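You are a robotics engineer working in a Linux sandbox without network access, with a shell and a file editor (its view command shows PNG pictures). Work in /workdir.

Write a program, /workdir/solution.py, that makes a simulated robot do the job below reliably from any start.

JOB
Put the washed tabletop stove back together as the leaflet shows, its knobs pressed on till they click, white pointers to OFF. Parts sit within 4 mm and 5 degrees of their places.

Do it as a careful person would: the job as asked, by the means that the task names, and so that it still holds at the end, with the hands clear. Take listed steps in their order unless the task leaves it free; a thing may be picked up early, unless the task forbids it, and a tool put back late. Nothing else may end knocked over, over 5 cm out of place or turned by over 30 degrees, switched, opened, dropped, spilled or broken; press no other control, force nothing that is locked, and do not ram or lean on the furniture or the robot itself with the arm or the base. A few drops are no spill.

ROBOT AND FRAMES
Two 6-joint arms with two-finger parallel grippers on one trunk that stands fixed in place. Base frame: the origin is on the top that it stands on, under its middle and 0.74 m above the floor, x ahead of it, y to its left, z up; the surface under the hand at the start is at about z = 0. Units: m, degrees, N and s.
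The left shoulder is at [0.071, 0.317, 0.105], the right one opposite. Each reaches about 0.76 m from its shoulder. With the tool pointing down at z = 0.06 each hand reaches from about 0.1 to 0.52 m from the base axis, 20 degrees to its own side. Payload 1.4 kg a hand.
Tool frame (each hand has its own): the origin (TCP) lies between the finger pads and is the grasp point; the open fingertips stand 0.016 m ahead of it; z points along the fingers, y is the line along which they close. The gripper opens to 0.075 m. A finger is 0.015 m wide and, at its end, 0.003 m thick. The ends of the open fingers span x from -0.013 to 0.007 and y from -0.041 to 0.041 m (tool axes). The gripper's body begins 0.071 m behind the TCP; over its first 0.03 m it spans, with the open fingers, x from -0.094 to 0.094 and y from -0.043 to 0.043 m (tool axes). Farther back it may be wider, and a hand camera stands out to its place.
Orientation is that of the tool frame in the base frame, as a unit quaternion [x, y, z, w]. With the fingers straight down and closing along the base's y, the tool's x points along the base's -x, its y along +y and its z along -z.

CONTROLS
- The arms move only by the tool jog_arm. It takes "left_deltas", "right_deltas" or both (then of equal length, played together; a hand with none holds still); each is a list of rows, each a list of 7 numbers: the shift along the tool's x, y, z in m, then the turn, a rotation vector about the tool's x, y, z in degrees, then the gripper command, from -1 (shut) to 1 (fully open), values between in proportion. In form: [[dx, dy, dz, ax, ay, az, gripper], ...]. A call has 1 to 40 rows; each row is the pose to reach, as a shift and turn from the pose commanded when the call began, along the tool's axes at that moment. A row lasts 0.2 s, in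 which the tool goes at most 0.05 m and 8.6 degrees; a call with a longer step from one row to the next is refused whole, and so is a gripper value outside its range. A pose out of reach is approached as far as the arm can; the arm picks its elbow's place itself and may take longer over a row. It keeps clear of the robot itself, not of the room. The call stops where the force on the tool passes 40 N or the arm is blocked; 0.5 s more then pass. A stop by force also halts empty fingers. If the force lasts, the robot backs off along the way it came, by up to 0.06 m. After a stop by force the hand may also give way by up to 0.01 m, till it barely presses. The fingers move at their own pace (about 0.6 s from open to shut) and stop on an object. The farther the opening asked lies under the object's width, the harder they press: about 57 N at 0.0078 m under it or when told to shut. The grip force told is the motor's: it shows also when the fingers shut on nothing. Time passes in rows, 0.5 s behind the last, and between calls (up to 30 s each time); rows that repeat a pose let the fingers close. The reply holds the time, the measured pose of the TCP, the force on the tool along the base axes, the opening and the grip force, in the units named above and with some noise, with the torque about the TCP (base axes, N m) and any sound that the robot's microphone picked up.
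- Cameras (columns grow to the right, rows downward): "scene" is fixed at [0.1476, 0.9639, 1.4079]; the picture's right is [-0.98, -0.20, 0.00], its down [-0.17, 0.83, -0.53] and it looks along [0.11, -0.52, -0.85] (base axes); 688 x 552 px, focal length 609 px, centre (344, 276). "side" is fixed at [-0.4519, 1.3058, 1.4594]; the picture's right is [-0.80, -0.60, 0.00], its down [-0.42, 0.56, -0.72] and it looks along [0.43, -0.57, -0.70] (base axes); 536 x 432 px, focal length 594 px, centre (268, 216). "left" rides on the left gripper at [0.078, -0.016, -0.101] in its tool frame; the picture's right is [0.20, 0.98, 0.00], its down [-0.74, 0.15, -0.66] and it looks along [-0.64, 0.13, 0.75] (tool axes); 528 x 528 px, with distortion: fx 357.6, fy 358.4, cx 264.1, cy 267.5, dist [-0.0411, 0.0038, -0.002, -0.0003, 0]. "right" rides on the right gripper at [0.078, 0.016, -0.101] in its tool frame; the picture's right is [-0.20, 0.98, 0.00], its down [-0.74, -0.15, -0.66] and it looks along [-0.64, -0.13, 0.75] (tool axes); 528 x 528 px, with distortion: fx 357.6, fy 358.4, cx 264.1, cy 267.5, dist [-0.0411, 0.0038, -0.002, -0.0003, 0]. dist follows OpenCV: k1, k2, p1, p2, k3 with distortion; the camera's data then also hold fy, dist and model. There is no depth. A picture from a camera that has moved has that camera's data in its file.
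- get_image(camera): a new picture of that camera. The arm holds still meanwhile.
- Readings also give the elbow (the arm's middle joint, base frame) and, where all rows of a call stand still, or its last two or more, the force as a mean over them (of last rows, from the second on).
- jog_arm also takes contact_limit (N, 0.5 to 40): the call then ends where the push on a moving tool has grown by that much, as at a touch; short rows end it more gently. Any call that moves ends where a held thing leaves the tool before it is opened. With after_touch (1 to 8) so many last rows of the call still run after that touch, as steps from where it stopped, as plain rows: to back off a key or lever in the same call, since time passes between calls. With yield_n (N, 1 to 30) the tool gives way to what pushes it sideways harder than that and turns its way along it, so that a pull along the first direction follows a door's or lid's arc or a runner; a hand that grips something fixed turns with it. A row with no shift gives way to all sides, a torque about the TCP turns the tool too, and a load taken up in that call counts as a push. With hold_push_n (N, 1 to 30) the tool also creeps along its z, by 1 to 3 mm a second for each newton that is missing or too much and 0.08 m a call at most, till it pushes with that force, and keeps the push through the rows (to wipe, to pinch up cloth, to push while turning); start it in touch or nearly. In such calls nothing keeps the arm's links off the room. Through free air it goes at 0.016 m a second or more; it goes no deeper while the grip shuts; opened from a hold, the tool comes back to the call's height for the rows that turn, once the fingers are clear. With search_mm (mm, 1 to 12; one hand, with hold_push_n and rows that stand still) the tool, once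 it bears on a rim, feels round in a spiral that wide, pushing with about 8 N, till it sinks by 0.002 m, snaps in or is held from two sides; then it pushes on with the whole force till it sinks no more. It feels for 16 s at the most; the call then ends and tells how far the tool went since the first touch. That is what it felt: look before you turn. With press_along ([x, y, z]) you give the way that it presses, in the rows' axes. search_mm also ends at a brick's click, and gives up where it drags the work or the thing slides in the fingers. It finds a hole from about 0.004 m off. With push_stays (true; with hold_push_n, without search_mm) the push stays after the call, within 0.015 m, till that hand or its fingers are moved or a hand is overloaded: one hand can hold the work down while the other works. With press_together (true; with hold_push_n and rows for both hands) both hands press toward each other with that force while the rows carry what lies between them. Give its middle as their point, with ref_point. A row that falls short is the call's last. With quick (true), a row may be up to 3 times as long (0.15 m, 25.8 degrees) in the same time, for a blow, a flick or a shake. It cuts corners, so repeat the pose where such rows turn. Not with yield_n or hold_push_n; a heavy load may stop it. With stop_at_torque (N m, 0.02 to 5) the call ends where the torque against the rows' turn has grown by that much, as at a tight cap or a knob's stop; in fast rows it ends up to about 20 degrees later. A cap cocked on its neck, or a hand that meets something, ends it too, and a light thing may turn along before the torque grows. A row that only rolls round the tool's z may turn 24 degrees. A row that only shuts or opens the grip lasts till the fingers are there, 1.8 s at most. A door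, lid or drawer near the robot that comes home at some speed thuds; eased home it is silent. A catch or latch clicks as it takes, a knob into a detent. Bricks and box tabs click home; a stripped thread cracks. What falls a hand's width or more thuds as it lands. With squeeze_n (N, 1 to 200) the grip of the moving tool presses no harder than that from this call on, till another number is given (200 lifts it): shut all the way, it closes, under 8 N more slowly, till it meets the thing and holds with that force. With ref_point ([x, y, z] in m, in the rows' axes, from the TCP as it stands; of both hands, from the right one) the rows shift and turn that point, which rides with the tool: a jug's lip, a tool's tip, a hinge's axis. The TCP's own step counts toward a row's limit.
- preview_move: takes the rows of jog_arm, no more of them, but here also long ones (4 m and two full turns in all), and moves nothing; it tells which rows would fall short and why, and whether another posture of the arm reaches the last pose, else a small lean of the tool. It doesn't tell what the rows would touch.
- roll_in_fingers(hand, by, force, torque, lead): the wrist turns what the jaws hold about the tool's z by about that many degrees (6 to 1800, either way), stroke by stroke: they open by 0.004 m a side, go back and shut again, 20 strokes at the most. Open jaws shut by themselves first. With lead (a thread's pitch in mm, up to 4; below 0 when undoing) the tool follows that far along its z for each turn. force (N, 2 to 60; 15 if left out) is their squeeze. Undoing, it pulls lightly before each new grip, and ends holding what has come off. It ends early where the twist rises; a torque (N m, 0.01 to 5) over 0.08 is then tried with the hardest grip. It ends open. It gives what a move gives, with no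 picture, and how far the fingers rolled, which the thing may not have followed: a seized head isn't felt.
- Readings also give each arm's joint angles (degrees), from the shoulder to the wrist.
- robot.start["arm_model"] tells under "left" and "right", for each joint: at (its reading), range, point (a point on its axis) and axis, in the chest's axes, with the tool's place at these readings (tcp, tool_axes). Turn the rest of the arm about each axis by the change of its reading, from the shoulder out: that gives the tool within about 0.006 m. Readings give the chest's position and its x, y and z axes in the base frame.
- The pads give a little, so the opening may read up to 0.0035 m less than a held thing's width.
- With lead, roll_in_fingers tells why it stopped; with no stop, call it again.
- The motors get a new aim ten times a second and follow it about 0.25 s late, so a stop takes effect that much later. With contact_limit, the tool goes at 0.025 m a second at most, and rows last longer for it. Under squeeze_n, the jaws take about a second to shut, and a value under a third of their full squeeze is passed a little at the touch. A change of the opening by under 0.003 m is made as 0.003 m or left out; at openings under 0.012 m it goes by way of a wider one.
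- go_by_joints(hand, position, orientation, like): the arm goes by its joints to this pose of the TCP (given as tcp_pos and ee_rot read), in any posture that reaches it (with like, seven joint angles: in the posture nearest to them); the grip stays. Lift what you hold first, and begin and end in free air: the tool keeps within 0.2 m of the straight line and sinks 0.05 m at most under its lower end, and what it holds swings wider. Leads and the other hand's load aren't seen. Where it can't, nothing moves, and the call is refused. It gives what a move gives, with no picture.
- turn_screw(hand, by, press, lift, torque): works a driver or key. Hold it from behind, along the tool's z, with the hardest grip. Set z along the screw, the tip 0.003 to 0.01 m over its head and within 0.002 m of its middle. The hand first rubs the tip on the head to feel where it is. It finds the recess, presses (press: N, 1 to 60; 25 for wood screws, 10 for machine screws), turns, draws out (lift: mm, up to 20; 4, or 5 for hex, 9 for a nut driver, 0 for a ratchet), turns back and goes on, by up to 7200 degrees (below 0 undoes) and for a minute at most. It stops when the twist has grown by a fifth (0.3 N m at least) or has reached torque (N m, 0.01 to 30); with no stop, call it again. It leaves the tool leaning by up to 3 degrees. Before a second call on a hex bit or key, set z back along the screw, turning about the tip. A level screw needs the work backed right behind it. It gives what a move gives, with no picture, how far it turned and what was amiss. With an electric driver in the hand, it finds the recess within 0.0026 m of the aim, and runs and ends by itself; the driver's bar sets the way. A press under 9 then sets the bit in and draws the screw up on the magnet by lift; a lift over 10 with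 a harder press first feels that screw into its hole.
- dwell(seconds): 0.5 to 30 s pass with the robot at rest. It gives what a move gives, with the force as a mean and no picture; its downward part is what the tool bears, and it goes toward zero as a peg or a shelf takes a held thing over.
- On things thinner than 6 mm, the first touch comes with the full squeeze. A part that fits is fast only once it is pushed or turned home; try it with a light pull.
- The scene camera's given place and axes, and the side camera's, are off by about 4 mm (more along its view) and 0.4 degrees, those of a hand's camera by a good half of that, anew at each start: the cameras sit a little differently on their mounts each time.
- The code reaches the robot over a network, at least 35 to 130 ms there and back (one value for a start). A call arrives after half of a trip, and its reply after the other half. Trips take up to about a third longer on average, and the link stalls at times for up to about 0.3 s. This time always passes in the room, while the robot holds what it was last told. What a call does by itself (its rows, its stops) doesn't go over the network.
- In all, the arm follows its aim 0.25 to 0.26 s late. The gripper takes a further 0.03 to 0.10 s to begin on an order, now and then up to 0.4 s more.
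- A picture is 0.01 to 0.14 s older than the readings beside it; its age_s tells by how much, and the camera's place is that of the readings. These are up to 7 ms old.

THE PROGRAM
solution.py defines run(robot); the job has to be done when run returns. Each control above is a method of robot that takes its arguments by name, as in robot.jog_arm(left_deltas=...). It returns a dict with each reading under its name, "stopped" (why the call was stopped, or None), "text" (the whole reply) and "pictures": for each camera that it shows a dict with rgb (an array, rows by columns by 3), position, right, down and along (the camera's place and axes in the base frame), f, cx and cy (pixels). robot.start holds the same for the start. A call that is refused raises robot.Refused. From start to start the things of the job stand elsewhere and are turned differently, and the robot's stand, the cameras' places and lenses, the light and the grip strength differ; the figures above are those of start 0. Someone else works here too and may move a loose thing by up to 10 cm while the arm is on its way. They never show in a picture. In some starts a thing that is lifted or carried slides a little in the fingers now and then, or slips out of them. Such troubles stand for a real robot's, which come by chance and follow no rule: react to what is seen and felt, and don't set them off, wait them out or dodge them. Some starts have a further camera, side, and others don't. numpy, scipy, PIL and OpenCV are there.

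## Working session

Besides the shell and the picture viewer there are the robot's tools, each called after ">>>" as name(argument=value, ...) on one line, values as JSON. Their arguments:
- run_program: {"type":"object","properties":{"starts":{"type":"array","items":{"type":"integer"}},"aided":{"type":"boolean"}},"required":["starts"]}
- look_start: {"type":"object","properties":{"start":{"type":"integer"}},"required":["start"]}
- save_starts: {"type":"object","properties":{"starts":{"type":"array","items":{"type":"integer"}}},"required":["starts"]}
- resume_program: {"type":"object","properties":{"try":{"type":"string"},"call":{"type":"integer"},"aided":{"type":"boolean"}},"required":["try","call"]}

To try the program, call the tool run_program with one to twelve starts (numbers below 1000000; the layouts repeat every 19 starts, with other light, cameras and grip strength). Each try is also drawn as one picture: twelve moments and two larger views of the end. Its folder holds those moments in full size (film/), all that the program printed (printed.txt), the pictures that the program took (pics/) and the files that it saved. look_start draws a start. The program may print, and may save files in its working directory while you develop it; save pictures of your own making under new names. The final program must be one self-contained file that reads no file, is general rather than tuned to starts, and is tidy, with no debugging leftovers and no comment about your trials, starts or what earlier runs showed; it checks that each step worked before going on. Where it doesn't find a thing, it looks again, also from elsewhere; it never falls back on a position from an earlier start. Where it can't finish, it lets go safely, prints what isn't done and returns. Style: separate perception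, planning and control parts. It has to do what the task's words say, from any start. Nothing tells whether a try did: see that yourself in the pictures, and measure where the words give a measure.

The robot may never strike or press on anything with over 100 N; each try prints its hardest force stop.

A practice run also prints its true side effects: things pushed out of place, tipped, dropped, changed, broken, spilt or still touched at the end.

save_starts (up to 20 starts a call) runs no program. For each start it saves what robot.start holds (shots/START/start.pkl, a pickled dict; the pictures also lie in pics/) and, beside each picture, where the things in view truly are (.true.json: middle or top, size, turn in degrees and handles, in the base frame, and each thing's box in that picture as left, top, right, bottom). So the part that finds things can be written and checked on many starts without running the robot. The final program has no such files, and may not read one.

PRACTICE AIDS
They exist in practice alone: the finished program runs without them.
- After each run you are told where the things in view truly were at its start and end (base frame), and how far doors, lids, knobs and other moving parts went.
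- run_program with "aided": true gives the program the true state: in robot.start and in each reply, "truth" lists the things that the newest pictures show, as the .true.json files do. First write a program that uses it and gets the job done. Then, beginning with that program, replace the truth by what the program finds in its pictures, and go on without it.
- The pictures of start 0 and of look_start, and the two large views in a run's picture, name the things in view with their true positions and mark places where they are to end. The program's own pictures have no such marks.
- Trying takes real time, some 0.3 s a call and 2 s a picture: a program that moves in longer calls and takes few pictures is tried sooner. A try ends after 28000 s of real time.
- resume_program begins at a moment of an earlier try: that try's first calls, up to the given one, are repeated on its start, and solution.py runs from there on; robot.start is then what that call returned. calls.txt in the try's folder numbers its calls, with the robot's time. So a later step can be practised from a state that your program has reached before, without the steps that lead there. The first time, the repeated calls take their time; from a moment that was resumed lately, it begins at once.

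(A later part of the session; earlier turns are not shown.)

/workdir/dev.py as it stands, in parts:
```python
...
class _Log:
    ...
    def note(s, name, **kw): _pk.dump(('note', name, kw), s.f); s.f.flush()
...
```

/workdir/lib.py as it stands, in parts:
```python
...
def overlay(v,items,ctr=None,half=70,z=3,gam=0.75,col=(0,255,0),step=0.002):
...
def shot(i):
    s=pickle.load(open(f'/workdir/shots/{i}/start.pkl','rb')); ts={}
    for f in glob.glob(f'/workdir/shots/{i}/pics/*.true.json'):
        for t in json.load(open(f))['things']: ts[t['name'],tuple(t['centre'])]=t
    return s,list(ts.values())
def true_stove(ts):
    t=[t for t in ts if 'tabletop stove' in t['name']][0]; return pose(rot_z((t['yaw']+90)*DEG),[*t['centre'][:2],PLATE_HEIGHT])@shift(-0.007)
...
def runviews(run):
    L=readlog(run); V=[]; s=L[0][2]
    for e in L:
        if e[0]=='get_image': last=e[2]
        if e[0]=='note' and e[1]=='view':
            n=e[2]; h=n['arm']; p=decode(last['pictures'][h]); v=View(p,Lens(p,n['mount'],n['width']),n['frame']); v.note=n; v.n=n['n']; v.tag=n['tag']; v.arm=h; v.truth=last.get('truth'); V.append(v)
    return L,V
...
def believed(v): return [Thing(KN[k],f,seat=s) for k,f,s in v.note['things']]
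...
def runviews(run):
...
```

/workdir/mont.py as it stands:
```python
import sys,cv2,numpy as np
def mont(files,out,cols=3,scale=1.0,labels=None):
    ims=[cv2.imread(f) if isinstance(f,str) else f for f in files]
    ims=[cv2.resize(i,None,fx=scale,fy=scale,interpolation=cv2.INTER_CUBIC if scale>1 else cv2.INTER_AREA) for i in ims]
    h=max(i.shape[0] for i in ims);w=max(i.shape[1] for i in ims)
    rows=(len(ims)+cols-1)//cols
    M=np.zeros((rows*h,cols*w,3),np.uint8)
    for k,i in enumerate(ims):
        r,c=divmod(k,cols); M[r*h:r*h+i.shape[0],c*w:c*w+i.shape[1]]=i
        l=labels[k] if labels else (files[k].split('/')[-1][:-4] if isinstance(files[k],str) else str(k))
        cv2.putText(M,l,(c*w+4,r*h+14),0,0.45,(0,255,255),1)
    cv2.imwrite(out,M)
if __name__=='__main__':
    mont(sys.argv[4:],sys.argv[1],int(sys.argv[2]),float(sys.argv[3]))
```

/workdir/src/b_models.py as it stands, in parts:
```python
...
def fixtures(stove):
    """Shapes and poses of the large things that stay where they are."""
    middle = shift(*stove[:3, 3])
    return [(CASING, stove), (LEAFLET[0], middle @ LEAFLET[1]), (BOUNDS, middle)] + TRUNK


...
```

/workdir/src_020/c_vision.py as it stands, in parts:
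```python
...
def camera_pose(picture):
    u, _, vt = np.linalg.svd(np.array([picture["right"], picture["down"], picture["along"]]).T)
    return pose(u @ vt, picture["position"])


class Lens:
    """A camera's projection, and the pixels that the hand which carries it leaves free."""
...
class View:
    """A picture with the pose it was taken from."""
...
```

```bash
cd /workdir; for s in 153 172 157 176; do echo == $s; head -24 runs/024_start$s/dev.txt | cut -c1-130; done
```

```text
== 153
 62  lacking [] 16
 66    under 0.63 [ 1.  -0.2 -1.2 -0.4  0.3 -0. ]
 66  > medium flame ring 0 left stop cost 11.3 lean 45
 70    reach [-0.8  0.8 -1.3]
 72    width 0.0468
 74    hold 0.7 [-0.3 -0.1  1.1  0.3  0.1 -0. ]
 76    hold 0.92 [ 0.2 -0.8 -0.7 -0.5  0.1  0. ]
 89    rests 0.88 [ 1.8 -1.2 -0.2  0.5  0.2  0.1]
 92    under 0.92 [-0.3 -1.6  2.2  0.6 -0.6  0. ]
 92  > medium flame ring 0 right final cost 1.2 lean 0
 96    reach [ 0.3  0.2 -0.8]
 98    width 0.0449
100    hold 0.9 [-0.5  0.9 -0.9  0.4 -0.9 -0. ]
102    hold 0.9 [ 0.2 -0.9 -0.4  0.   0.4 -0. ]
102    seat [-0.7 -0.1 -0.3] [-0.8 -0.2 -0.3]
109    down [-0.1 -0.8 10.   0.5 -0.3 -0. ]
110   STOP 110 stopped in row 6 (right hand): it sank and bears again, or is held from two sides; the commanded pose is now the me
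110    feel stopped in row 6 (right hand): it sank and bears again, or is held from two sides; the commanded pose is now the measu
110    down [-0.8  0.3  1.6  0.8  1.5  0.1]
114    rests 0.89 [ 0.3 -0.7  1.  -0.3 -1.4  0. ]
120    under 0.82 [-0.1 -0.1  0.2  0.4  1.2 -0. ]
120  > small flame ring 0 left final cost 0.9 lean 16
126    reach [-0.8 -0.2 -1.4]
128    width 0.0378
== 172
 62  lacking [] 16
 66    under 0.49 [-1.6 -5.5  0.4  1.6  2.6  0. ]
 66  > medium flame ring 0 left stop cost 11.4 lean 44
 70    reach [-0.4  0.8 -0.2]
 72    width 0.0
 74 Setback: the fingers missed the medium flame ring
135 Setback: no medium flame ring can be found
191 Setback: no medium flame ring can be found
249 Setback: no medium flame ring can be found
303 Setback: no medium flame ring can be found
303 Setback: no medium flame ring could be put on
303    inspect
361 Setback: the medium flame ring isn't where it was
419 Setback: no medium flame ring can be found
477 Setback: no medium flame ring can be found
531 Setback: no medium flame ring can be found
589 Setback: no medium flame ring can be found
589 Setback: no medium flame ring could be put on
589    inspect
641 Setback: no medium flame ring can be found
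693 Setback: the medium flame ring isn't where it was
751 Setback: no medium flame ring can be found
809 Setback: no medium flame ring can be found
857 Setback: no medium flame ring can be found
== 157
 64  lacking [] 16
 68    under 0.83 [-1.   0.3  1.1 -0.4 -0.8  0. ]
 68  > medium flame ring 0 left stop cost 4.2 lean 0
 74    reach [ 1.  -0.8  0.6]
 76    width 0.0465
 78    hold 0.89 [ 0.3  0.2  0.1  0.4 -0.8  0. ]
 80    hold 0.89 [ 0.2  0.  -0.   0.3  0.2  0. ]
 93    rests 0.92 [ 2.   1.1  2.  -0.  -0.6  0. ]
 96    under 0.91 [ 1.1 -0.4  1.4  0.1 -0.8 -0. ]
 96  > medium flame ring 0 right final cost 1.1 lean 0
100    reach [-0.8 -0.1 -0.8]
102    width 0.0455
104    hold 0.89 [ 0.3 -0.4 -0.4  0.1 -0.8 -0. ]
106    hold 0.89 [-0.8  0.4 -0.2  0.2  0.2  0. ]
106    seat [-1.  -1.5  0.4] [-1.1 -1.3  0.4]
113    down [ 0.2  0.2  9.9  0.1 -0.4  0.1]
114   STOP 114 stopped in row 6 (right hand): it sank and bears again, or is held from two sides; the commanded pose is now the me
114    feel stopped in row 6 (right hand): it sank and bears again, or is held from two sides; the commanded pose is now the measu
114    down [-2.4  1.8  1.1  0.5 -0.6 -0. ]
118    rests 0.91 [-1.5  0.7  0.6 -0.3  1.  -0. ]
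122    nudge 15.631548804593187 [-47.6  27.5   0. ]
130    nudged [  5.9 -11.1   6.1]
138    under 0.82 [ 0.2  2.7 -0.9  0.5  1.1 -0. ]
138  > small flame ring 0 left stop cost 9.7 lean 41
== 176
 70  lacking ['large flame cover', 'medium flame cover'] 14
 74    under 0.88 [-0.5 -2.4  0.1  0.3  0.4 -0. ]
 74  > medium flame ring 0 left stop cost 4.2 lean 0
 84    reach [ 0.8 -0.4  1. ]
 86    width 0.047
 88    hold 0.88 [ 0.1 -0.1  0.3  0.4 -1.   0. ]
 90    hold 0.86 [-0.5  0.5 -0.3 -0.4  0.2 -0. ]
103    rests 0.89 [ 2.2 -0.   1.4  0.9  0.8 -0. ]
106    under 0.91 [ 2.3 -0.5  0.9 -0.5 -0.8  0. ]
106  > medium flame ring 0 right final cost 1.1 lean 0
110    reach [-0.4  0.3  0.5]
112    width 0.0451
114    hold 0.88 [ 1.  -0.4 -0.2 -0.5 -0.8 -0. ]
116    hold 0.88 [ 0.1  0.4  0.3 -0.   1.1  0. ]
116    seat [-0.4 -0.5  0.7] [-0.5 -0.5  0.7]
123    down [-0.5  1.4  0.8  0.2  0.1  0. ]
123    down [-0.5  1.4  0.8  0.2  0.1  0. ]
127    rests 0.91 [-0.8 -0.   0.8 -0.4  1.2  0. ]
130    nudge 18.599276977774757 [-47.6  27.5   0. ]
140    nudged [  5.6 -10.3   5.2]
148    under 0.79 [ 1.5  1.   0.6  0.1  0.5 -0. ]
148  > small flame ring 0 left stop cost 10.4 lean 39
154    reach [-0.5 -1.2  0.9]
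156    width 0.0366
```

```bash
cd /workdir; echo == 158; sed -n '1,45p' runs/024_start158/dev.txt | cut -c1-130;  echo == 166; grep -B3 -A8 nudge runs/024_start166/dev.txt | head -30| cut -c1-130; echo == 185;  grep -B3 -A3 "nudge\|STOP" runs/024_start185/dev.txt | head -30 | cut -c1-150
```

```text
== 158
 72  lacking ['drip bowl', 'small flame ring'] 14
 76    under 0.81 [-0.7 -0.1  0.3 -0.1 -0.  -1.2]
 76  > knob 2 left final cost 1.9 lean 16
 80    reach [-0.4  0.9  0.5]
 82    width 0.0111
 84    hold 0.83 [ 1.5  0.8  0.3  0.1 -0.5 -0.5]
 86    hold 0.79 [ 0.1 -0.1  0.1  0.1 -0.   0.3]
 86    seat [-0.8 -0.   0. ] [-1.  -0.1  0.2]
 91    down [ 0.6 -0.1  0.9  0.2 -0.3 -0.2]
 91    down [ 0.6 -0.1  0.9  0.2 -0.3 -0.2]
 92    press None snap
 96    rests 0.84 [ 2.   0.5  0.1  0.  -0.6 -0.2]
101    under 0.85 [ 1.5 -0.1  0.1  0.8  0.7  0.6]
101  > knob 1 left final cost 1.4 lean 12
105    reach [ 0.2  0.4 -0.5]
107    width 0.0111
109    hold 0.79 [ 0.  -0.4 -0.3  0.5  0.3 -0.4]
112    hold 0.82 [-0.1 -0.7 -0.4 -0.5  0.3  0.3]
112    seat [ 2.5 -1.5  0.8] [ 2.4 -1.6  0.8]
117    down [ 1.3  0.1  9.4 -0.3 -1.   0.4]
118    feel None None
118    down [ 3.2  0.9  9.6 -1.8 -4.9  0. ]
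122    hold 0.82 [ 0.1 -0.  -0.5  0.1  0.2  0.1]
122    seat [ 2.8 -1.5  1. ] [ 2.6 -1.5  1. ]
131    down [ 0.5  1.1  8.7  0.1 -0.7  0.1]
132    feel None None
132    down [ 2.1  0.8  9.2 -1.5 -2.3  0.1]
136    hold 0.81 [-0.1 -0.  -0.3  0.1  0.1 -0.1]
136    seat [ 2.7 -1.7  1. ] [ 2.6 -1.8  1. ]
145    down [ 1.   0.2  8.6 -0.7 -1.1  0.1]
146   STOP 146 stopped in row 6 (left hand): it sank and bears again, or is held from two sides; the commanded pose is now the mea
146    feel stopped in row 6 (left hand): it sank and bears again, or is held from two sides; the commanded pose is now the measur
146    down [-0.8 -0.9  1.8  0.4 -5.8  1.2]
147    press None None
148    press None None
152    hold 0.83 [-0.5  0.3 -0.5  0.2  0.6 -0.1]
152    seat [ 2.7 -1.3  0.8] [ 2.6 -1.4  0.8]
161    down [ 0.7  1.2  8.  -0.1 -0.8 -0. ]
162    feel None None
162    down [-3.   0.1  3.8 -1.  -4.5  0.8]
163    press None None
164    press None None
165 Setback: the knob doesn't go home
169    hold 0.84 [-0.1 -0.1 -0.1  0.   0.1  0.1]
185    under 0.85 [ 2.1  1.3 -0.1 -0.3  0.7 -0.4]
== 166
151    down [-0.1 -1.   0.3 -0.  -0.1  0. ]
152    press None snap
156    rests 0.74 [ 0.3 -0.6  0.2 -0.2  0.1 -0.8]
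159    nudge inf None
159 Setback: the knob can't be gripped
163    nudge inf [ 0. 55.  0.]
169    nudged [-6.3 -6.5  5. ]
219 Setback: no knob can be found
226 Setback: no knob can be found
234 Setback: no knob can be found
234 Setback: no knob could be put on
234    inspect
236    rests 0.8 [ 0.2  0.2 -0.5 -0.4 -0.9  0.8]
236    rests 0.81 [ 0.1  1.  -0.3  0.  -1.2 -0.3]
244 Setback: no knob can be found
== 185
 92    down [ 0.3 -0.9  1.7 -0.1 -0.3  0.1]
 92    down [ 0.3 -0.9  1.7 -0.1 -0.3  0.1]
 93    press None snap
 94   STOP 94 stopped in row 1 (left hand): the force on the tool passed its limit at 40 N (the readings are from after the stop); the commanded pose 
 97    rests 0.77 [ 2.4  0.5  0.1  0.2  0.1 -1.1]
102    under 0.18 [-0.3 -0.1  0.2 -0.7  0.  -0.4]
102 Setback: the knob isn't under the hand
--
122    down [-0.2 -0.4  2.   0.4 -0.2 -0. ]
123    press None snap
127    rests 0.86 [ 1.5  0.5  0.2 -0.1 -0.5 -0.8]
131    nudge inf None
131 Setback: the knob can't be gripped
135    nudge inf None
135 Setback: the knob can't be gripped
139    nudge inf None
139 Setback: the knob can't be gripped
143    nudge inf None
143 Setback: the knob can't be gripped
147    nudge inf None
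147 Setback: the knob can't be gripped
147 Setback: no knob could be put on
147    inspect
150    rests 0.81 [ 0.6  0.5 -0.8 -0.4 -1.  -0.5]
150    rests 0.78 [ 0.4  1.3 -0.2  0.7 -0.8  0.7]
155    nudge inf None
155 Setback: the knob can't be gripped
159    nudge inf None
159 Setback: the knob can't be gripped
163    nudge inf None
```

```bash
cd /workdir; export OMP_NUM_THREADS=1; cat > t.py <<'E'
from lib import *
ims=[]
for i in (0,1,3,5,14,15):
    s,ts=shot(i); S=true_stove(ts); p=s['pictures']['scene']; v=View(p,Lens(p),camera_pose(p))
    ims.append(overlay(v,[(sh,f,(0,0,255)) for sh,f in fixtures(S)[:2]],ctr=S[:3,3]+[0.15,0,0.08],half=130,z=1.9,step=0.008))
mont(ims,'v/a.png',3)
E
python3 t.py; python3 -c "
from lib import *
L,V=runviews('024_start172'); print([(v.n,v.tag) for v in V if 60<v.n<90])
ims=[]
for n in (64,66,77,79):
    v=min(V,key=lambda v:abs(v.n-n)); S=v.note['stove']
    ims.append(overlay(v,[(sh,f,(0,0,255)) for sh,f in fixtures(S)[:2]]+[(t.kind.shape,t.frame) for t in believed(v)],z=0.9,step=0.004))
mont(ims,'v/b.png',2)"
```

```text
[(62, 'sweep'), (64, 'look_at'), (66, 'hover_over'), (77, 'look_at'), (79, 'look_at'), (81, 'sweep'), (83, 'sweep'), (85, 'sweep'), (87, 'sweep'), (89, 'sweep')]
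```

View /workdir/v/a.png

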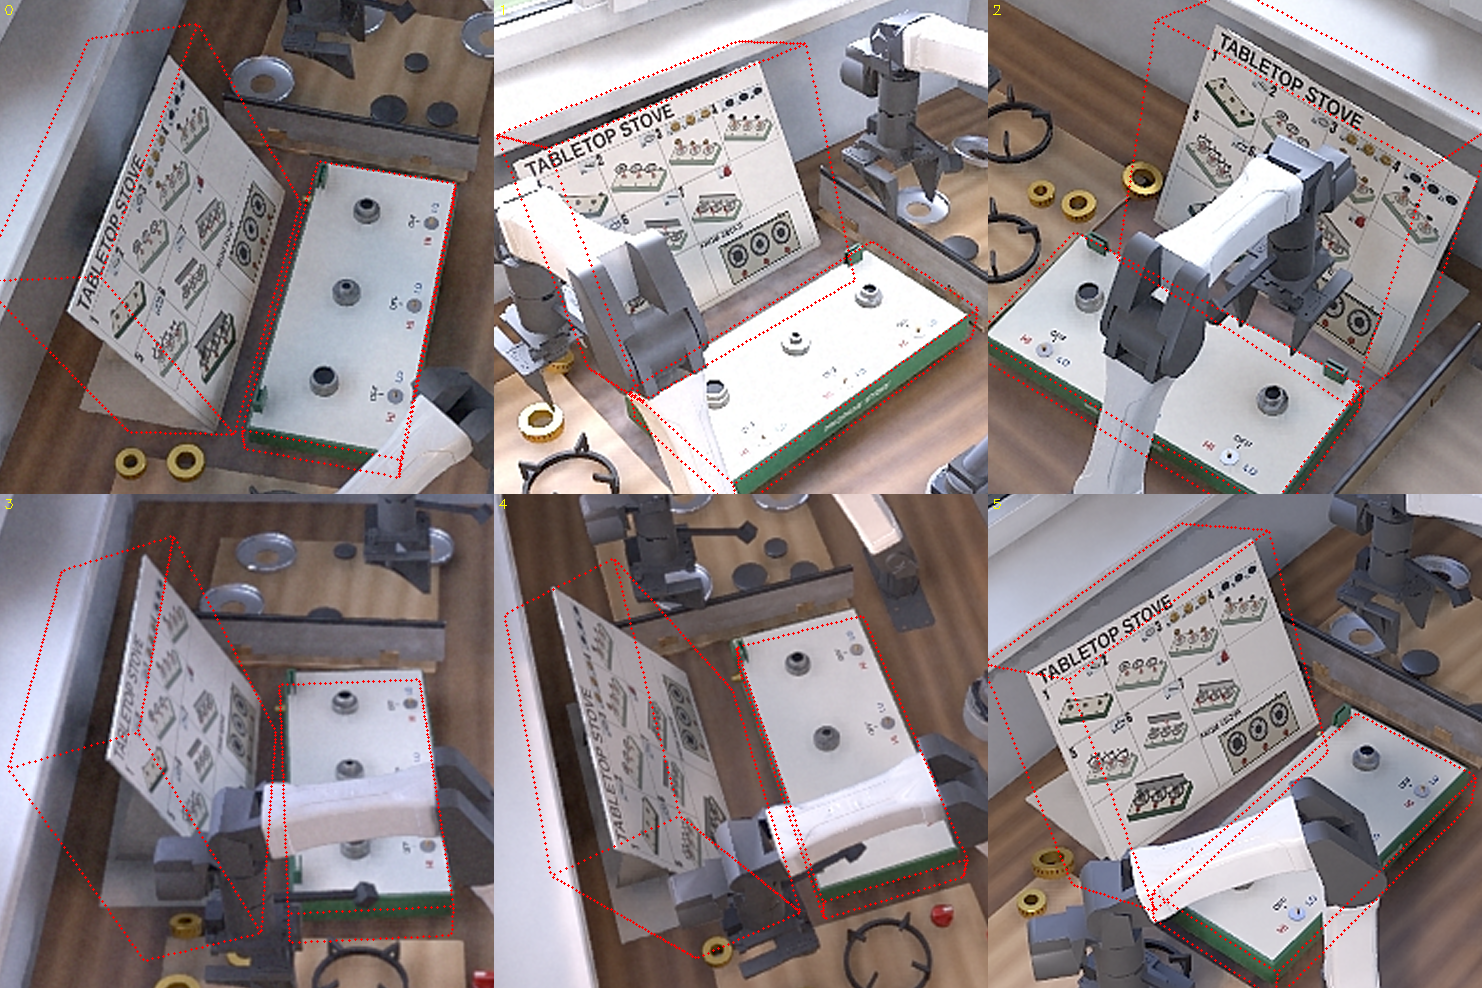

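View /workdir/v/b.png

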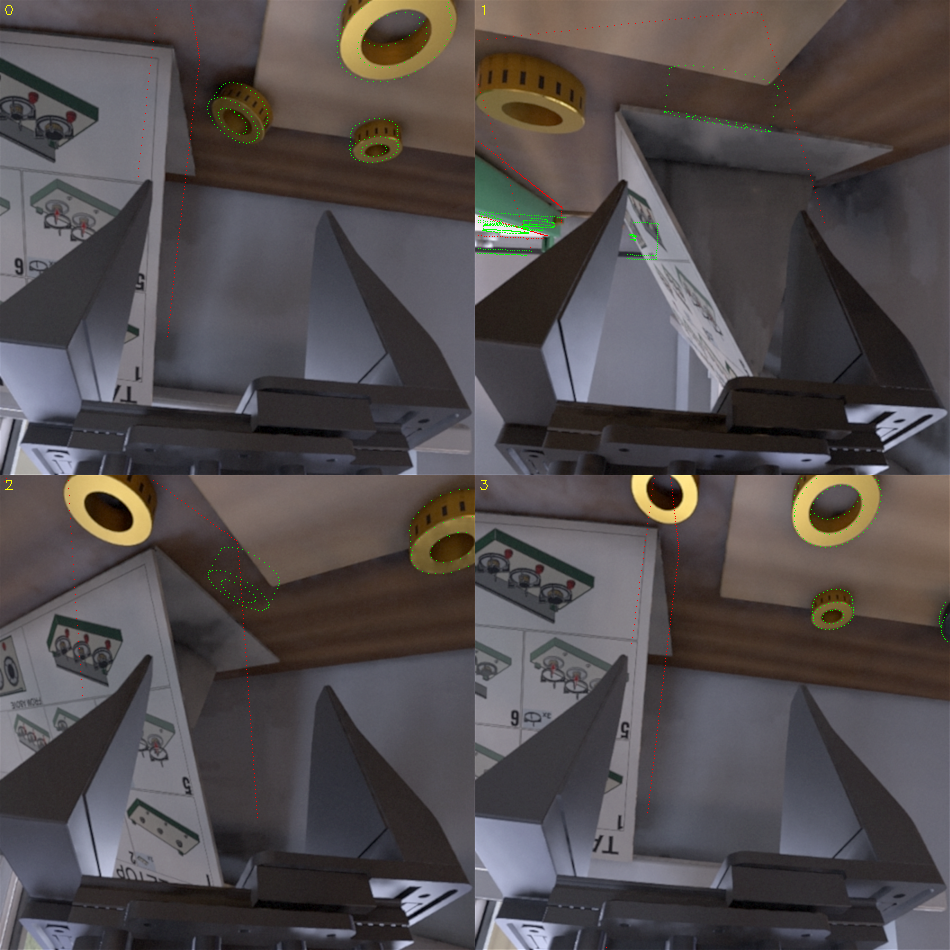

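```bash
cd /workdir/src; cat c_vision.py
```

```text
# ======================================================================
# Perception
# ======================================================================
def camera_pose(picture):
    u, _, vt = np.linalg.svd(np.array([picture["right"], picture["down"], picture["along"]]).T)
    return pose(u @ vt, picture["position"])


class Lens:
    """A camera's projection, and the pixels that the hand which carries it leaves free."""

    def __init__(self, picture, mount=None, opening=FULL_OPENING):
        self.size = np.array(picture["rgb"].shape[1::-1])
        self.focal = np.array([picture["f"], picture.get("fy", picture["f"])], float)
        self.centre = np.array([picture["cx"], picture["cy"]], float)
        self.bend = np.array(picture.get("dist", np.zeros(5)), float)
        free = np.ones(self.size[::-1], np.uint8)
        if mount is not None:
            housing = [[x, y, -0.062] for x in (-0.1, 0.008) for y in (-0.12, 0.12)]
            for corners in (finger_points(opening, 1), finger_points(opening, -1), housing):
                pixels = self.pixels(apply(inv(mount), corners)).astype(np.int32)
                cv2.fillConvexPoly(free, cv2.convexHull(pixels), 0)
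            free = cv2.erode(free, cv2.getStructuringElement(cv2.MORPH_ELLIPSE, (11, 11)))
        self.room = cv2.distanceTransform(np.pad(free, 1), cv2.DIST_L2, 3)[1:-1, 1:-1]
        self.room[[0, -1], :] = self.room[:, [0, -1]] = 0

    def pixels(self, local):
        flat = np.clip(local[..., :2] / np.maximum(local[..., 2:], 1e-3), -2, 2)
        x, y = flat[..., 0], flat[..., 1]
        r = x * x + y * y
        k1, k2, p1, p2, k3 = self.bend
        gain = 1 + r * (k1 + r * (k2 + r * k3))
        return np.stack([x * gain + 2 * p1 * x * y + p2 * (r + 2 * x * x),
                         y * gain + p1 * (r + 2 * y * y) + 2 * p2 * x * y], -1) * self.focal + self.centre

    def lookup(self, table, pixels):
        index = np.clip(np.nan_to_num(pixels) + 0.5, 0, self.size - 1).astype(int)
        return table[index[..., 1], index[..., 0]]

    def shows(self, local, margin=3):
        return (self.lookup(self.room, self.pixels(local)) > margin) & (local[..., 2] > 0.03)


class View:
    """A picture with the pose it was taken from."""

    def __init__(self, picture, lens, frame):
        self.rgb = np.ascontiguousarray(picture["rgb"]).astype(np.float32)
        self.lens, self.frame = lens, frame
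        self.hues = self.directions = None

    @property
    def eye(self):
        return self.frame[:3, 3]

    def local(self, points):
        return (points - self.eye) @ self.frame[:3, :3]

    def project(self, points):
        return self.lens.pixels(self.local(points))

    def shows(self, points, margin=3):
        return self.lens.shows(self.local(points), margin)

    def sample(self, image, pixels):
        pixels = pixels.astype(np.float32)
        return cv2.remap(image, pixels[..., 0], pixels[..., 1], cv2.INTER_LINEAR,
                         borderMode=cv2.BORDER_REPLICATE)

    def slopes(self, points, normals):
        """How many pixels along its normal a point's image moves per metre that it shifts."""
        local = self.local(points)
        sideways = normals * self.lens.focal
        depthwise = -(sideways * local[:, :2]).sum(1) / local[:, 2]
        return np.c_[sideways, depthwise] / local[:, 2:] @ self.frame[:3, :3].T

    def normals(self, points, tangents):
        along = unit(self.project(points + 1e-4 * tangents) - self.project(points))
        return np.c_[along[:, 1], -along[:, 0]]

    def unhidden(self, points, bodies):
        """Which points none of the bodies (shape, pose) covers."""
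        clear = np.ones(len(points), bool)
        rays = points - self.eye
        for shape, frame in bodies:
            near = norm(np.cross(unit(rays), frame[:3, 3] - self.eye)) < shape.reach
            if near.any():
                first = shape.hit(apply(inv(frame), self.eye), rays[near] @ frame[:3, :3])
                clear[near] &= first > 1 - 0.0015 / norm(rays[near])
        return clear


def visible_edges(view, shape, frame, step, others=(), outline_only=False):
    """World points and image normals of those edges of a shape which the view can show.

    With outline_only, just the edges against the background, their normals pointing outwards.
    """
    eye = apply(inv(frame), view.eye)
    points, tangents = shape.edges(eye, step)
    keep = view.shows(apply(frame, points))
    points, tangents = points[keep], tangents[keep]
    rays = points - eye
    aside = unit(np.cross(rays, tangents)) * 0.0004
    depth = shape.hit(eye, np.vstack([rays, rays + aside, rays - aside])).reshape(3, -1)
    slack = 1 - 0.0013 / norm(rays)
    keep = (depth[0] > slack) & (np.maximum(depth[1], depth[2]) > slack)
    if outline_only:
        keep &= np.isinf(depth[1]) != np.isinf(depth[2])
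        tangents = tangents * np.where(np.isinf(depth[1]), -1, 1)[:, None]
    points, tangents = apply(frame, points[keep]), tangents[keep] @ frame[:3, :3].T
    keep = view.unhidden(points, others)
    return points[keep], view.normals(points[keep], tangents[keep])


def profiles(view, points, normals, reach, image=None):
    """Colours, or the values of another image, along each point's normal in half-pixel steps."""
    steps = np.arange(-reach, reach + 0.1, 0.5)
    pixels = view.project(points)[:, None] + normals[:, None] * steps[:, None]
    return view.sample(view.rgb if image is None else image, pixels), steps


def best_peak(response, steps, width):
    """Offset and height of each row's best local maximum, favouring those near the middle."""
    inner = response[:, 1:-1]
    peaks = inner * (inner >= response[:, 2:]) * (inner > response[:, :-2])
    index = (np.sqrt(np.maximum(peaks, 0)) * np.exp(-0.25 * (steps[1:-1] / width) ** 2)).argmax(1)
    rows = np.arange(len(index))
    a, b, c = (response[rows, index + k] for k in range(3))
    return steps[index + 1] + 0.25 * np.clip((a - c) / (a - 2 * b + c - 1e-6), -1, 1), peaks[rows, index]


def match_edges(view, points, normals, width):
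    """Rows of (point, slope, offset in pixels, weight) for the image edges near model edges."""
    if not len(points):
        return np.zeros((0, 8))
    colours, steps = profiles(view, points, normals, np.ceil(2 * width) + 2)
    change = colours[:, 2:] - colours[:, :-2]
    grey = change.mean(2)
    response = np.sqrt(grey ** 2 + 4 * change.var(2))
    offsets, heights = best_peak(response, steps[1:-1], width)
    return np.c_[points, view.slopes(points, normals), offsets, np.clip((heights - 2) / 6, 0, 1)]


def adjust(measure, expected, pivot, spread, widths, start=None):
    """Fit a pose to what measure(pose, width) finds, by robust Gauss-Newton steps.

    The pose may differ from the expected one by a shift and turn of the given spread in the
    pivot's frame. Returns the pose and the information that the measurements hold on those six.
    """
    prior = np.diag(1 / np.asarray(spread) ** 2)
    twist = np.zeros(6) if start is None else to_vector(inv(pivot) @ start @ inv(expected) @ pivot)
    for width in widths:
        moved = pivot @ from_vector(twist)
        found = measure(moved @ inv(pivot) @ expected, width)
        slopes, offsets = found[:, 3:6], found[:, 6]
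        rows = np.c_[slopes @ pivot[:3, :3], np.cross(found[:, :3] - moved[:3, 3], slopes) @ pivot[:3, :3]]
        step, scale = np.zeros(6), 1.5 * width
        for _ in range(5):
            weights = found[:, 7] / (1 + ((offsets - rows @ step) / scale) ** 2) / (1.5 * width) ** 2
            information = rows.T @ (rows * weights[:, None])
            step = np.linalg.solve(information + prior, rows.T @ (weights * offsets) - prior @ twist)
            scale = max(0.5 * width, 0.6 * scale)
        twist = twist + step
    return pivot @ from_vector(twist) @ inv(pivot) @ expected, information


# ----------------------------------------------------------------------
# The stove
# ----------------------------------------------------------------------
@functools.lru_cache(None)
def word_template(word, cell):
    fine = cell / MM / 8
    half = np.array([int((0.015 if word == "OFF" else 0.012) / cell), int(0.007 / cell)])
    image = np.zeros((2 * half[::-1] + 1) * 8, np.uint8)
    for stroke in WORDS[word][1]:
        line = np.round((np.array(stroke) / fine + (2 * half + 1) * 4 - 0.5) * 16).astype(np.int32)
        cv2.polylines(image, [line], False, 255, round(1.65 / fine), cv2.LINE_8, 4)
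    image = cv2.resize(image.astype(np.float32), None, fx=0.125, fy=0.125, interpolation=cv2.INTER_AREA)
    return cv2.GaussianBlur(-image, (0, 0), 0.0005 / cell)


def word_likeness(view, stove, word, place, cells, cell):
    """Correlation with a word for shifts of up to so many cells, rows to -x and columns to -y."""
    template = word_template(word, cell)
    rows, columns = (np.arange(-n - cells, n + cells + 1) for n in np.array(template.shape) // 2)
    y, x = np.meshgrid(place[1] - columns * cell, place[0] - rows * cell)
    pixels = view.project(apply(stove, np.stack([x, y, 0 * x], -1)))
    patch = view.sample(view.rgb, pixels).mean(2)
    grain = np.random.default_rng(0).normal(0, 2, patch.shape).astype(np.float32)
    likeness = cv2.matchTemplate(patch + grain, template, cv2.TM_CCOEFF_NORMED)
    middle = pixels[template.shape[0] // 2:, template.shape[1] // 2:][:len(likeness), :len(likeness)]
    return likeness * (view.lens.lookup(view.lens.room, middle) > 8)


def match_words(view, stove, width, others):
    """Two measurement rows for each word that is found near its expected place."""
    places = apply(stove, [place for _, place in LETTERING])
    cell = 0.001 if width > 3 else 0.0005
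    cells = int(np.ceil(0.0022 * width / cell))
    found = [np.zeros((0, 8))]
    usable = view.unhidden(places, others) & view.shows(places, 0)
    for (word, place), point, use in zip(LETTERING, places, usable):
        if not use:
            continue
        likeness = word_likeness(view, stove, word, place, cells, cell)
        i, j = np.unravel_index(likeness.argmax(), likeness.shape)
        if likeness[i, j] < 0.68 or min(i, j) == 0 or max(i, j) == 2 * cells:
            continue
        a, b, c = np.array([likeness[i - 1:i + 2, j], likeness[i, j - 1:j + 2]]).T
        away = (np.array([i, j]) + 0.5 * (a - c) / (a - 2 * b + c - 1e-9) - cells) * cell
        offset = view.project(point - stove[:3, :2] @ away) - view.project(point)
        twice = np.array([point, point])
        found.append(np.c_[twice, view.slopes(twice, np.eye(2)), offset, [12, 12]])
    return np.vstack(found)


def match_plate_rim(view, stove, width, others):
    """Measurement rows for the line where the white plate meets the green casing."""
    corners = np.array([[1, 1, 0], [-1, 1, 0], [-1, -1, 0], [1, -1, 0], [1, 1, 0]])
    corners = corners * [PLATE_DEPTH / 2, PLATE_WIDTH / 2, 0]
    share = np.linspace(0.03, 0.97, 45)[:, None]
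    points = apply(stove, np.vstack([a + share * (b - a) for a, b in zip(corners, corners[1:])]))
    tangents = np.repeat(unit(np.diff(corners, axis=0)), len(share), 0) @ stove[:3, :3].T
    keep = view.shows(points, 6) & view.unhidden(points, others)
    if not keep.any():
        return np.zeros((0, 8))
    points, outwards = points[keep], -view.normals(points[keep], tangents[keep])
    colours, steps = profiles(view, points, outwards, np.ceil(2 * width) + 5)
    inside, outside = np.log(colours[:, 2:-14] + 3), np.log(colours[:, 10:-6] + 3)
    greener = (outside - inside) @ [-1, 1, 0]
    drop = (colours[:, 6:-10] - colours[:, 10:-6])[..., 0]
    plausible = (np.ptp(inside, axis=2) < 0.45) * np.clip(0.5 + 4 * greener, 0, 1)
    rough, heights = best_peak(drop * plausible, steps[8:-8], 2 * width)
    near = abs(steps[8:-8] - rough[:, None]) < 1.6
    offsets, _ = best_peak(np.where(near, drop, 0), steps[8:-8], 100)
    return np.c_[points, view.slopes(points, outwards), offsets, heights > 15]


def search_stove(view, stove, reach):
    """The stove's pose shifted to where most of its words match."""
    cells, votes = int(reach / 0.001), 0
    for word, place in LETTERING:
        likeness = np.clip(word_likeness(view, stove, word, place, cells, 0.001) - 0.5, 0, 1)
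        votes = votes + cv2.GaussianBlur(cv2.dilate(likeness, np.ones((13, 13))), (0, 0), 3)
    i, j = np.unravel_index(votes.argmax(), votes.shape)
    return stove @ shift((cells - i) * 0.001, (cells - j) * 0.001)


def legible_words(view, stove, others):
    places = apply(stove, [place for _, place in LETTERING])
    rays = places - view.eye
    clear = view.shows(places, 20) & view.unhidden(places, others)
    return (clear & (-rays[:, 2] / norm(rays) ** 2 > 1.2)).sum()


def sight_stove(view, stove, doubt, others=()):
    """The stove's pose as a view shows it, the information on it, and the count of words seen.

    doubt is how far, in metres, the camera may be from where it is believed to be. The count
    is zero if too many of the words that should be legible weren't found.
    """
    def measure(frame, width):
        carry = frame @ inv(stove)
        covers = [(shape, carry @ place) for shape, place in others] + fittings(frame)
        found = [match_words(view, frame, width, covers)]
        counts.append(len(found[0]) // 2)
        if width < 9:
            found.append(match_plate_rim(view, frame, width, covers))
        for shape, place in fittings(frame) if width < 2.5 else ():
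            if view.shows(place[:3, 3], 0):
                edges = visible_edges(view, shape, place, 0.003, covers)
                found.append(match_edges(view, *edges, width) * ([1] * 7 + [0.4]))
        return np.vstack(found)

    counts, results = [], []
    if doubt > 0.004:
        start = search_stove(view, stove, 3 * doubt)
        searches = [(start, (8, 7, 4, 2, 1.2, 1)), (start, (18, 12, 12, 7, 4, 2, 1.2, 1))]
        searches += [(start @ pose(rot_z(turn * DEG)), (10, 10, 7, 4, 2, 1.2, 1)) for turn in (-5, 5)]
    else:
        searches = [(stove, (4, 2, 1.2, 1))]
    for start, widths in searches:
        frame, information = adjust(measure, stove, view.frame, [doubt] * 3 + [4 * doubt] * 3, widths, start)
        missing = legible_words(view, frame, others) - counts[-1]
        results.append((frame, information, counts[-1] if missing <= counts[-1] // 4 else 0))
        if missing <= 0 and counts[-1] >= 5:
            break
    return max(results, key=lambda result: result[2])


def guess_stove(view):
    """Rough pose of the stove in a wide view: a pale rectangle in a green frame."""
    cell, best = 0.003, (-np.inf, None)
    x, y = np.meshgrid(np.arange(-0.1, 0.75, cell), np.arange(-0.7, 0.7, cell), indexing="ij")
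    points = np.stack([x, y, 0 * x + PLATE_HEIGHT], -1)
    colours = np.log(view.sample(view.rgb, view.project(points)) + 8)
    pale = colours[..., 1:].mean(2)
    green = np.clip(colours[..., 1] - np.maximum(colours[..., 0], colours[..., 2] - 0.1), 0, 0.25)
    u, v = np.meshgrid(np.arange(-60, 61) * cell, np.arange(-95, 96) * cell, indexing="ij")
    for yaw in np.arange(-24, 25, 2) * DEG:
        depth, across = u * np.cos(yaw) + v * np.sin(yaw), v * np.cos(yaw) - u * np.sin(yaw)
        beyond = np.maximum(abs(depth) - PLATE_DEPTH / 2, abs(across) - PLATE_WIDTH / 2)
        inner, outer = (-0.03 < beyond) & (beyond < 0), (0 < beyond) & (beyond < 0.018)
        contrast = (inner / inner.sum() - outer / outer.sum()).astype(np.float32)
        score = cv2.filter2D(pale, -1, contrast) - 5 * cv2.filter2D(green, -1, contrast)
        index = np.unravel_index(score.argmax(), score.shape)
        if score[index] > best[0]:
            best = score[index], pose(rot_z(yaw), points[index])
    return best[1]


def fingertip(view, expected):
    """The pixel of a fingertip's end if it stands out against a bright ground, else NaN."""
    u, v = np.round(expected).astype(int) - 24
    patch = view.rgb[v:v + 48, u:u + 48].mean(2)
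    low, high = np.percentile(patch, 3), np.percentile(patch, 70)
    darkness = np.clip((high - patch) / max(high - low, 1), 0, 1)
    _, labels = cv2.connectedComponents((darkness > 0.55).astype(np.uint8))
    finger = (labels == np.bincount(labels[-1], minlength=2)[1:].argmax() + 1) & (labels > 0)
    top = (finger.sum(1) >= 2).argmax()
    if high < 1.8 * low + 10 or not 4 <= top < 40 or finger[top + 4].sum() > 16:
        return np.full(2, np.nan)
    column = np.nonzero(finger[top:top + 4])[1].mean()
    cut = darkness[top - 3:top + 4, max(0, round(column) - 1):round(column) + 2].mean(1)
    return np.array([u + column, v + top + 3.5 - (cut / max(cut[-1], 0.1)).clip(0, 1).sum()])


class Calibration:
    """Both arms' errors and the stove's pose, fitted to all sightings of stove and fingertips."""
    WORKING_POSES = pose(tool_rotation(0, np.array([0, 0.4])), [[0.25, 0, -0.03], [0.45, 0, 0]])

    def __init__(self, mounts, stove):
        self.arms = {name: ArmModel(SIDE[name], mount) for name, mount in mounts.items()}
        self.stove = self.guess = stove
        self.sightings = {name: [] for name in mounts}
        self.tips = {name: [] for name in mounts}
        self.lenses = {}

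    def add_fingertips(self, name, view):
        """Note where a view has the ends of the fully open fingers."""
        self.lenses[name] = view.lens
        expected = view.lens.pixels(apply(inv(self.arms[name].nominal_mount), FINGERTIPS))
        found = np.array([fingertip(view, pixel) for pixel in expected])
        self.tips[name] += [(k, pixel) for k, pixel in enumerate(found) if np.isfinite(pixel).all()]

    def tip_misfit(self, name, mount):
        gaps = []
        for k, point in enumerate(FINGERTIPS):
            pixels = np.array([pixel for finger, pixel in self.tips[name] if finger == k]).reshape(-1, 2)
            agree = (norm(pixels[:, None] - pixels) < 1).sum(1)
            if agree.max(initial=0) >= 2:
                gap = self.lenses[name].pixels(apply(inv(mount), point)) - pixels[agree.argmax()]
                gaps += list(gap / 0.8)
        return gaps

    def add(self, name, q, read_camera, stove_in_camera, information):
        play = np.diag([0.0003 ** 2] * 3 + [(0.09 * DEG) ** 2] * 3)
        scatter = np.linalg.inv(information + np.diag([1e2] * 3 + [10] * 3)) + play
        weight = np.linalg.cholesky(np.linalg.inv(scatter)).T
        self.sightings[name].append((q, read_camera, stove_in_camera, weight))
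        self.solve()

    def misfit(self, name, errors, move):
        """Weighted residuals of one arm: six for each sighting, then its prior knowledge."""
        side = SIDE[name]
        model = ArmModel(side, self.arms[name].nominal_mount, errors)
        working = shift(*arm_base(side)) @ self.WORKING_POSES
        tip_error = model.tool(inverse(side, working))[:, :3, 3] - working[:, :3, 3] + 0.004 * UP
        prior = np.r_[(errors - ArmModel.USUAL) / ArmModel.SPREAD, tip_error.ravel() / 0.007,
                      self.tip_misfit(name, model.mount)]
        if not self.sightings[name]:
            return np.zeros((0, 6)), prior
        q, read_camera, seen, weight = map(np.array, zip(*self.sightings[name]))
        gap = to_vector(inv(model.camera(q, read_camera)) @ self.moved(move) @ inv(seen))
        return (weight @ gap[..., None])[..., 0], prior

    def moved(self, move):
        return self.guess @ pose(rot_z(move[2]), (move[0], move[1], 0))

    def solve(self):
        count = len(ArmModel.USUAL)
        state = np.concatenate([model.errors for model in self.arms.values()]
                               + [to_vector(inv(self.guess) @ self.stove)[[0, 1, 5]]])
        for _ in range(3):
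            normal = np.diag([0.0] * 2 * count + [1 / 0.03 ** 2] * 2 + [1 / 0.15 ** 2])
            gradient = normal @ state
            for k, name in enumerate(self.arms):
                own = np.r_[k * count + np.arange(count), -3, -2, -1]
                trials = state[own] + 1e-6 * np.eye(len(own) + 1, len(own), -1)
                results = [self.misfit(name, trial[:-3], trial[-3:]) for trial in trials]
                trust = 1 / np.sqrt(1 + (results[0][0] ** 2).sum(1, keepdims=True) / 25)
                residuals = np.array([np.r_[(gaps * trust).ravel(), prior] for gaps, prior in results])
                slopes = (residuals[1:] - residuals[0]) / 1e-6
                normal[np.ix_(own, own)] += slopes @ slopes.T
                gradient[own] += slopes @ residuals[0]
            state = state - np.linalg.solve(normal, gradient)
        self.stove = self.moved(state[-3:])
        for k, (name, model) in enumerate(self.arms.items()):
            self.arms[name] = ArmModel(model.side, model.nominal_mount, state[k * count:][:count])
```

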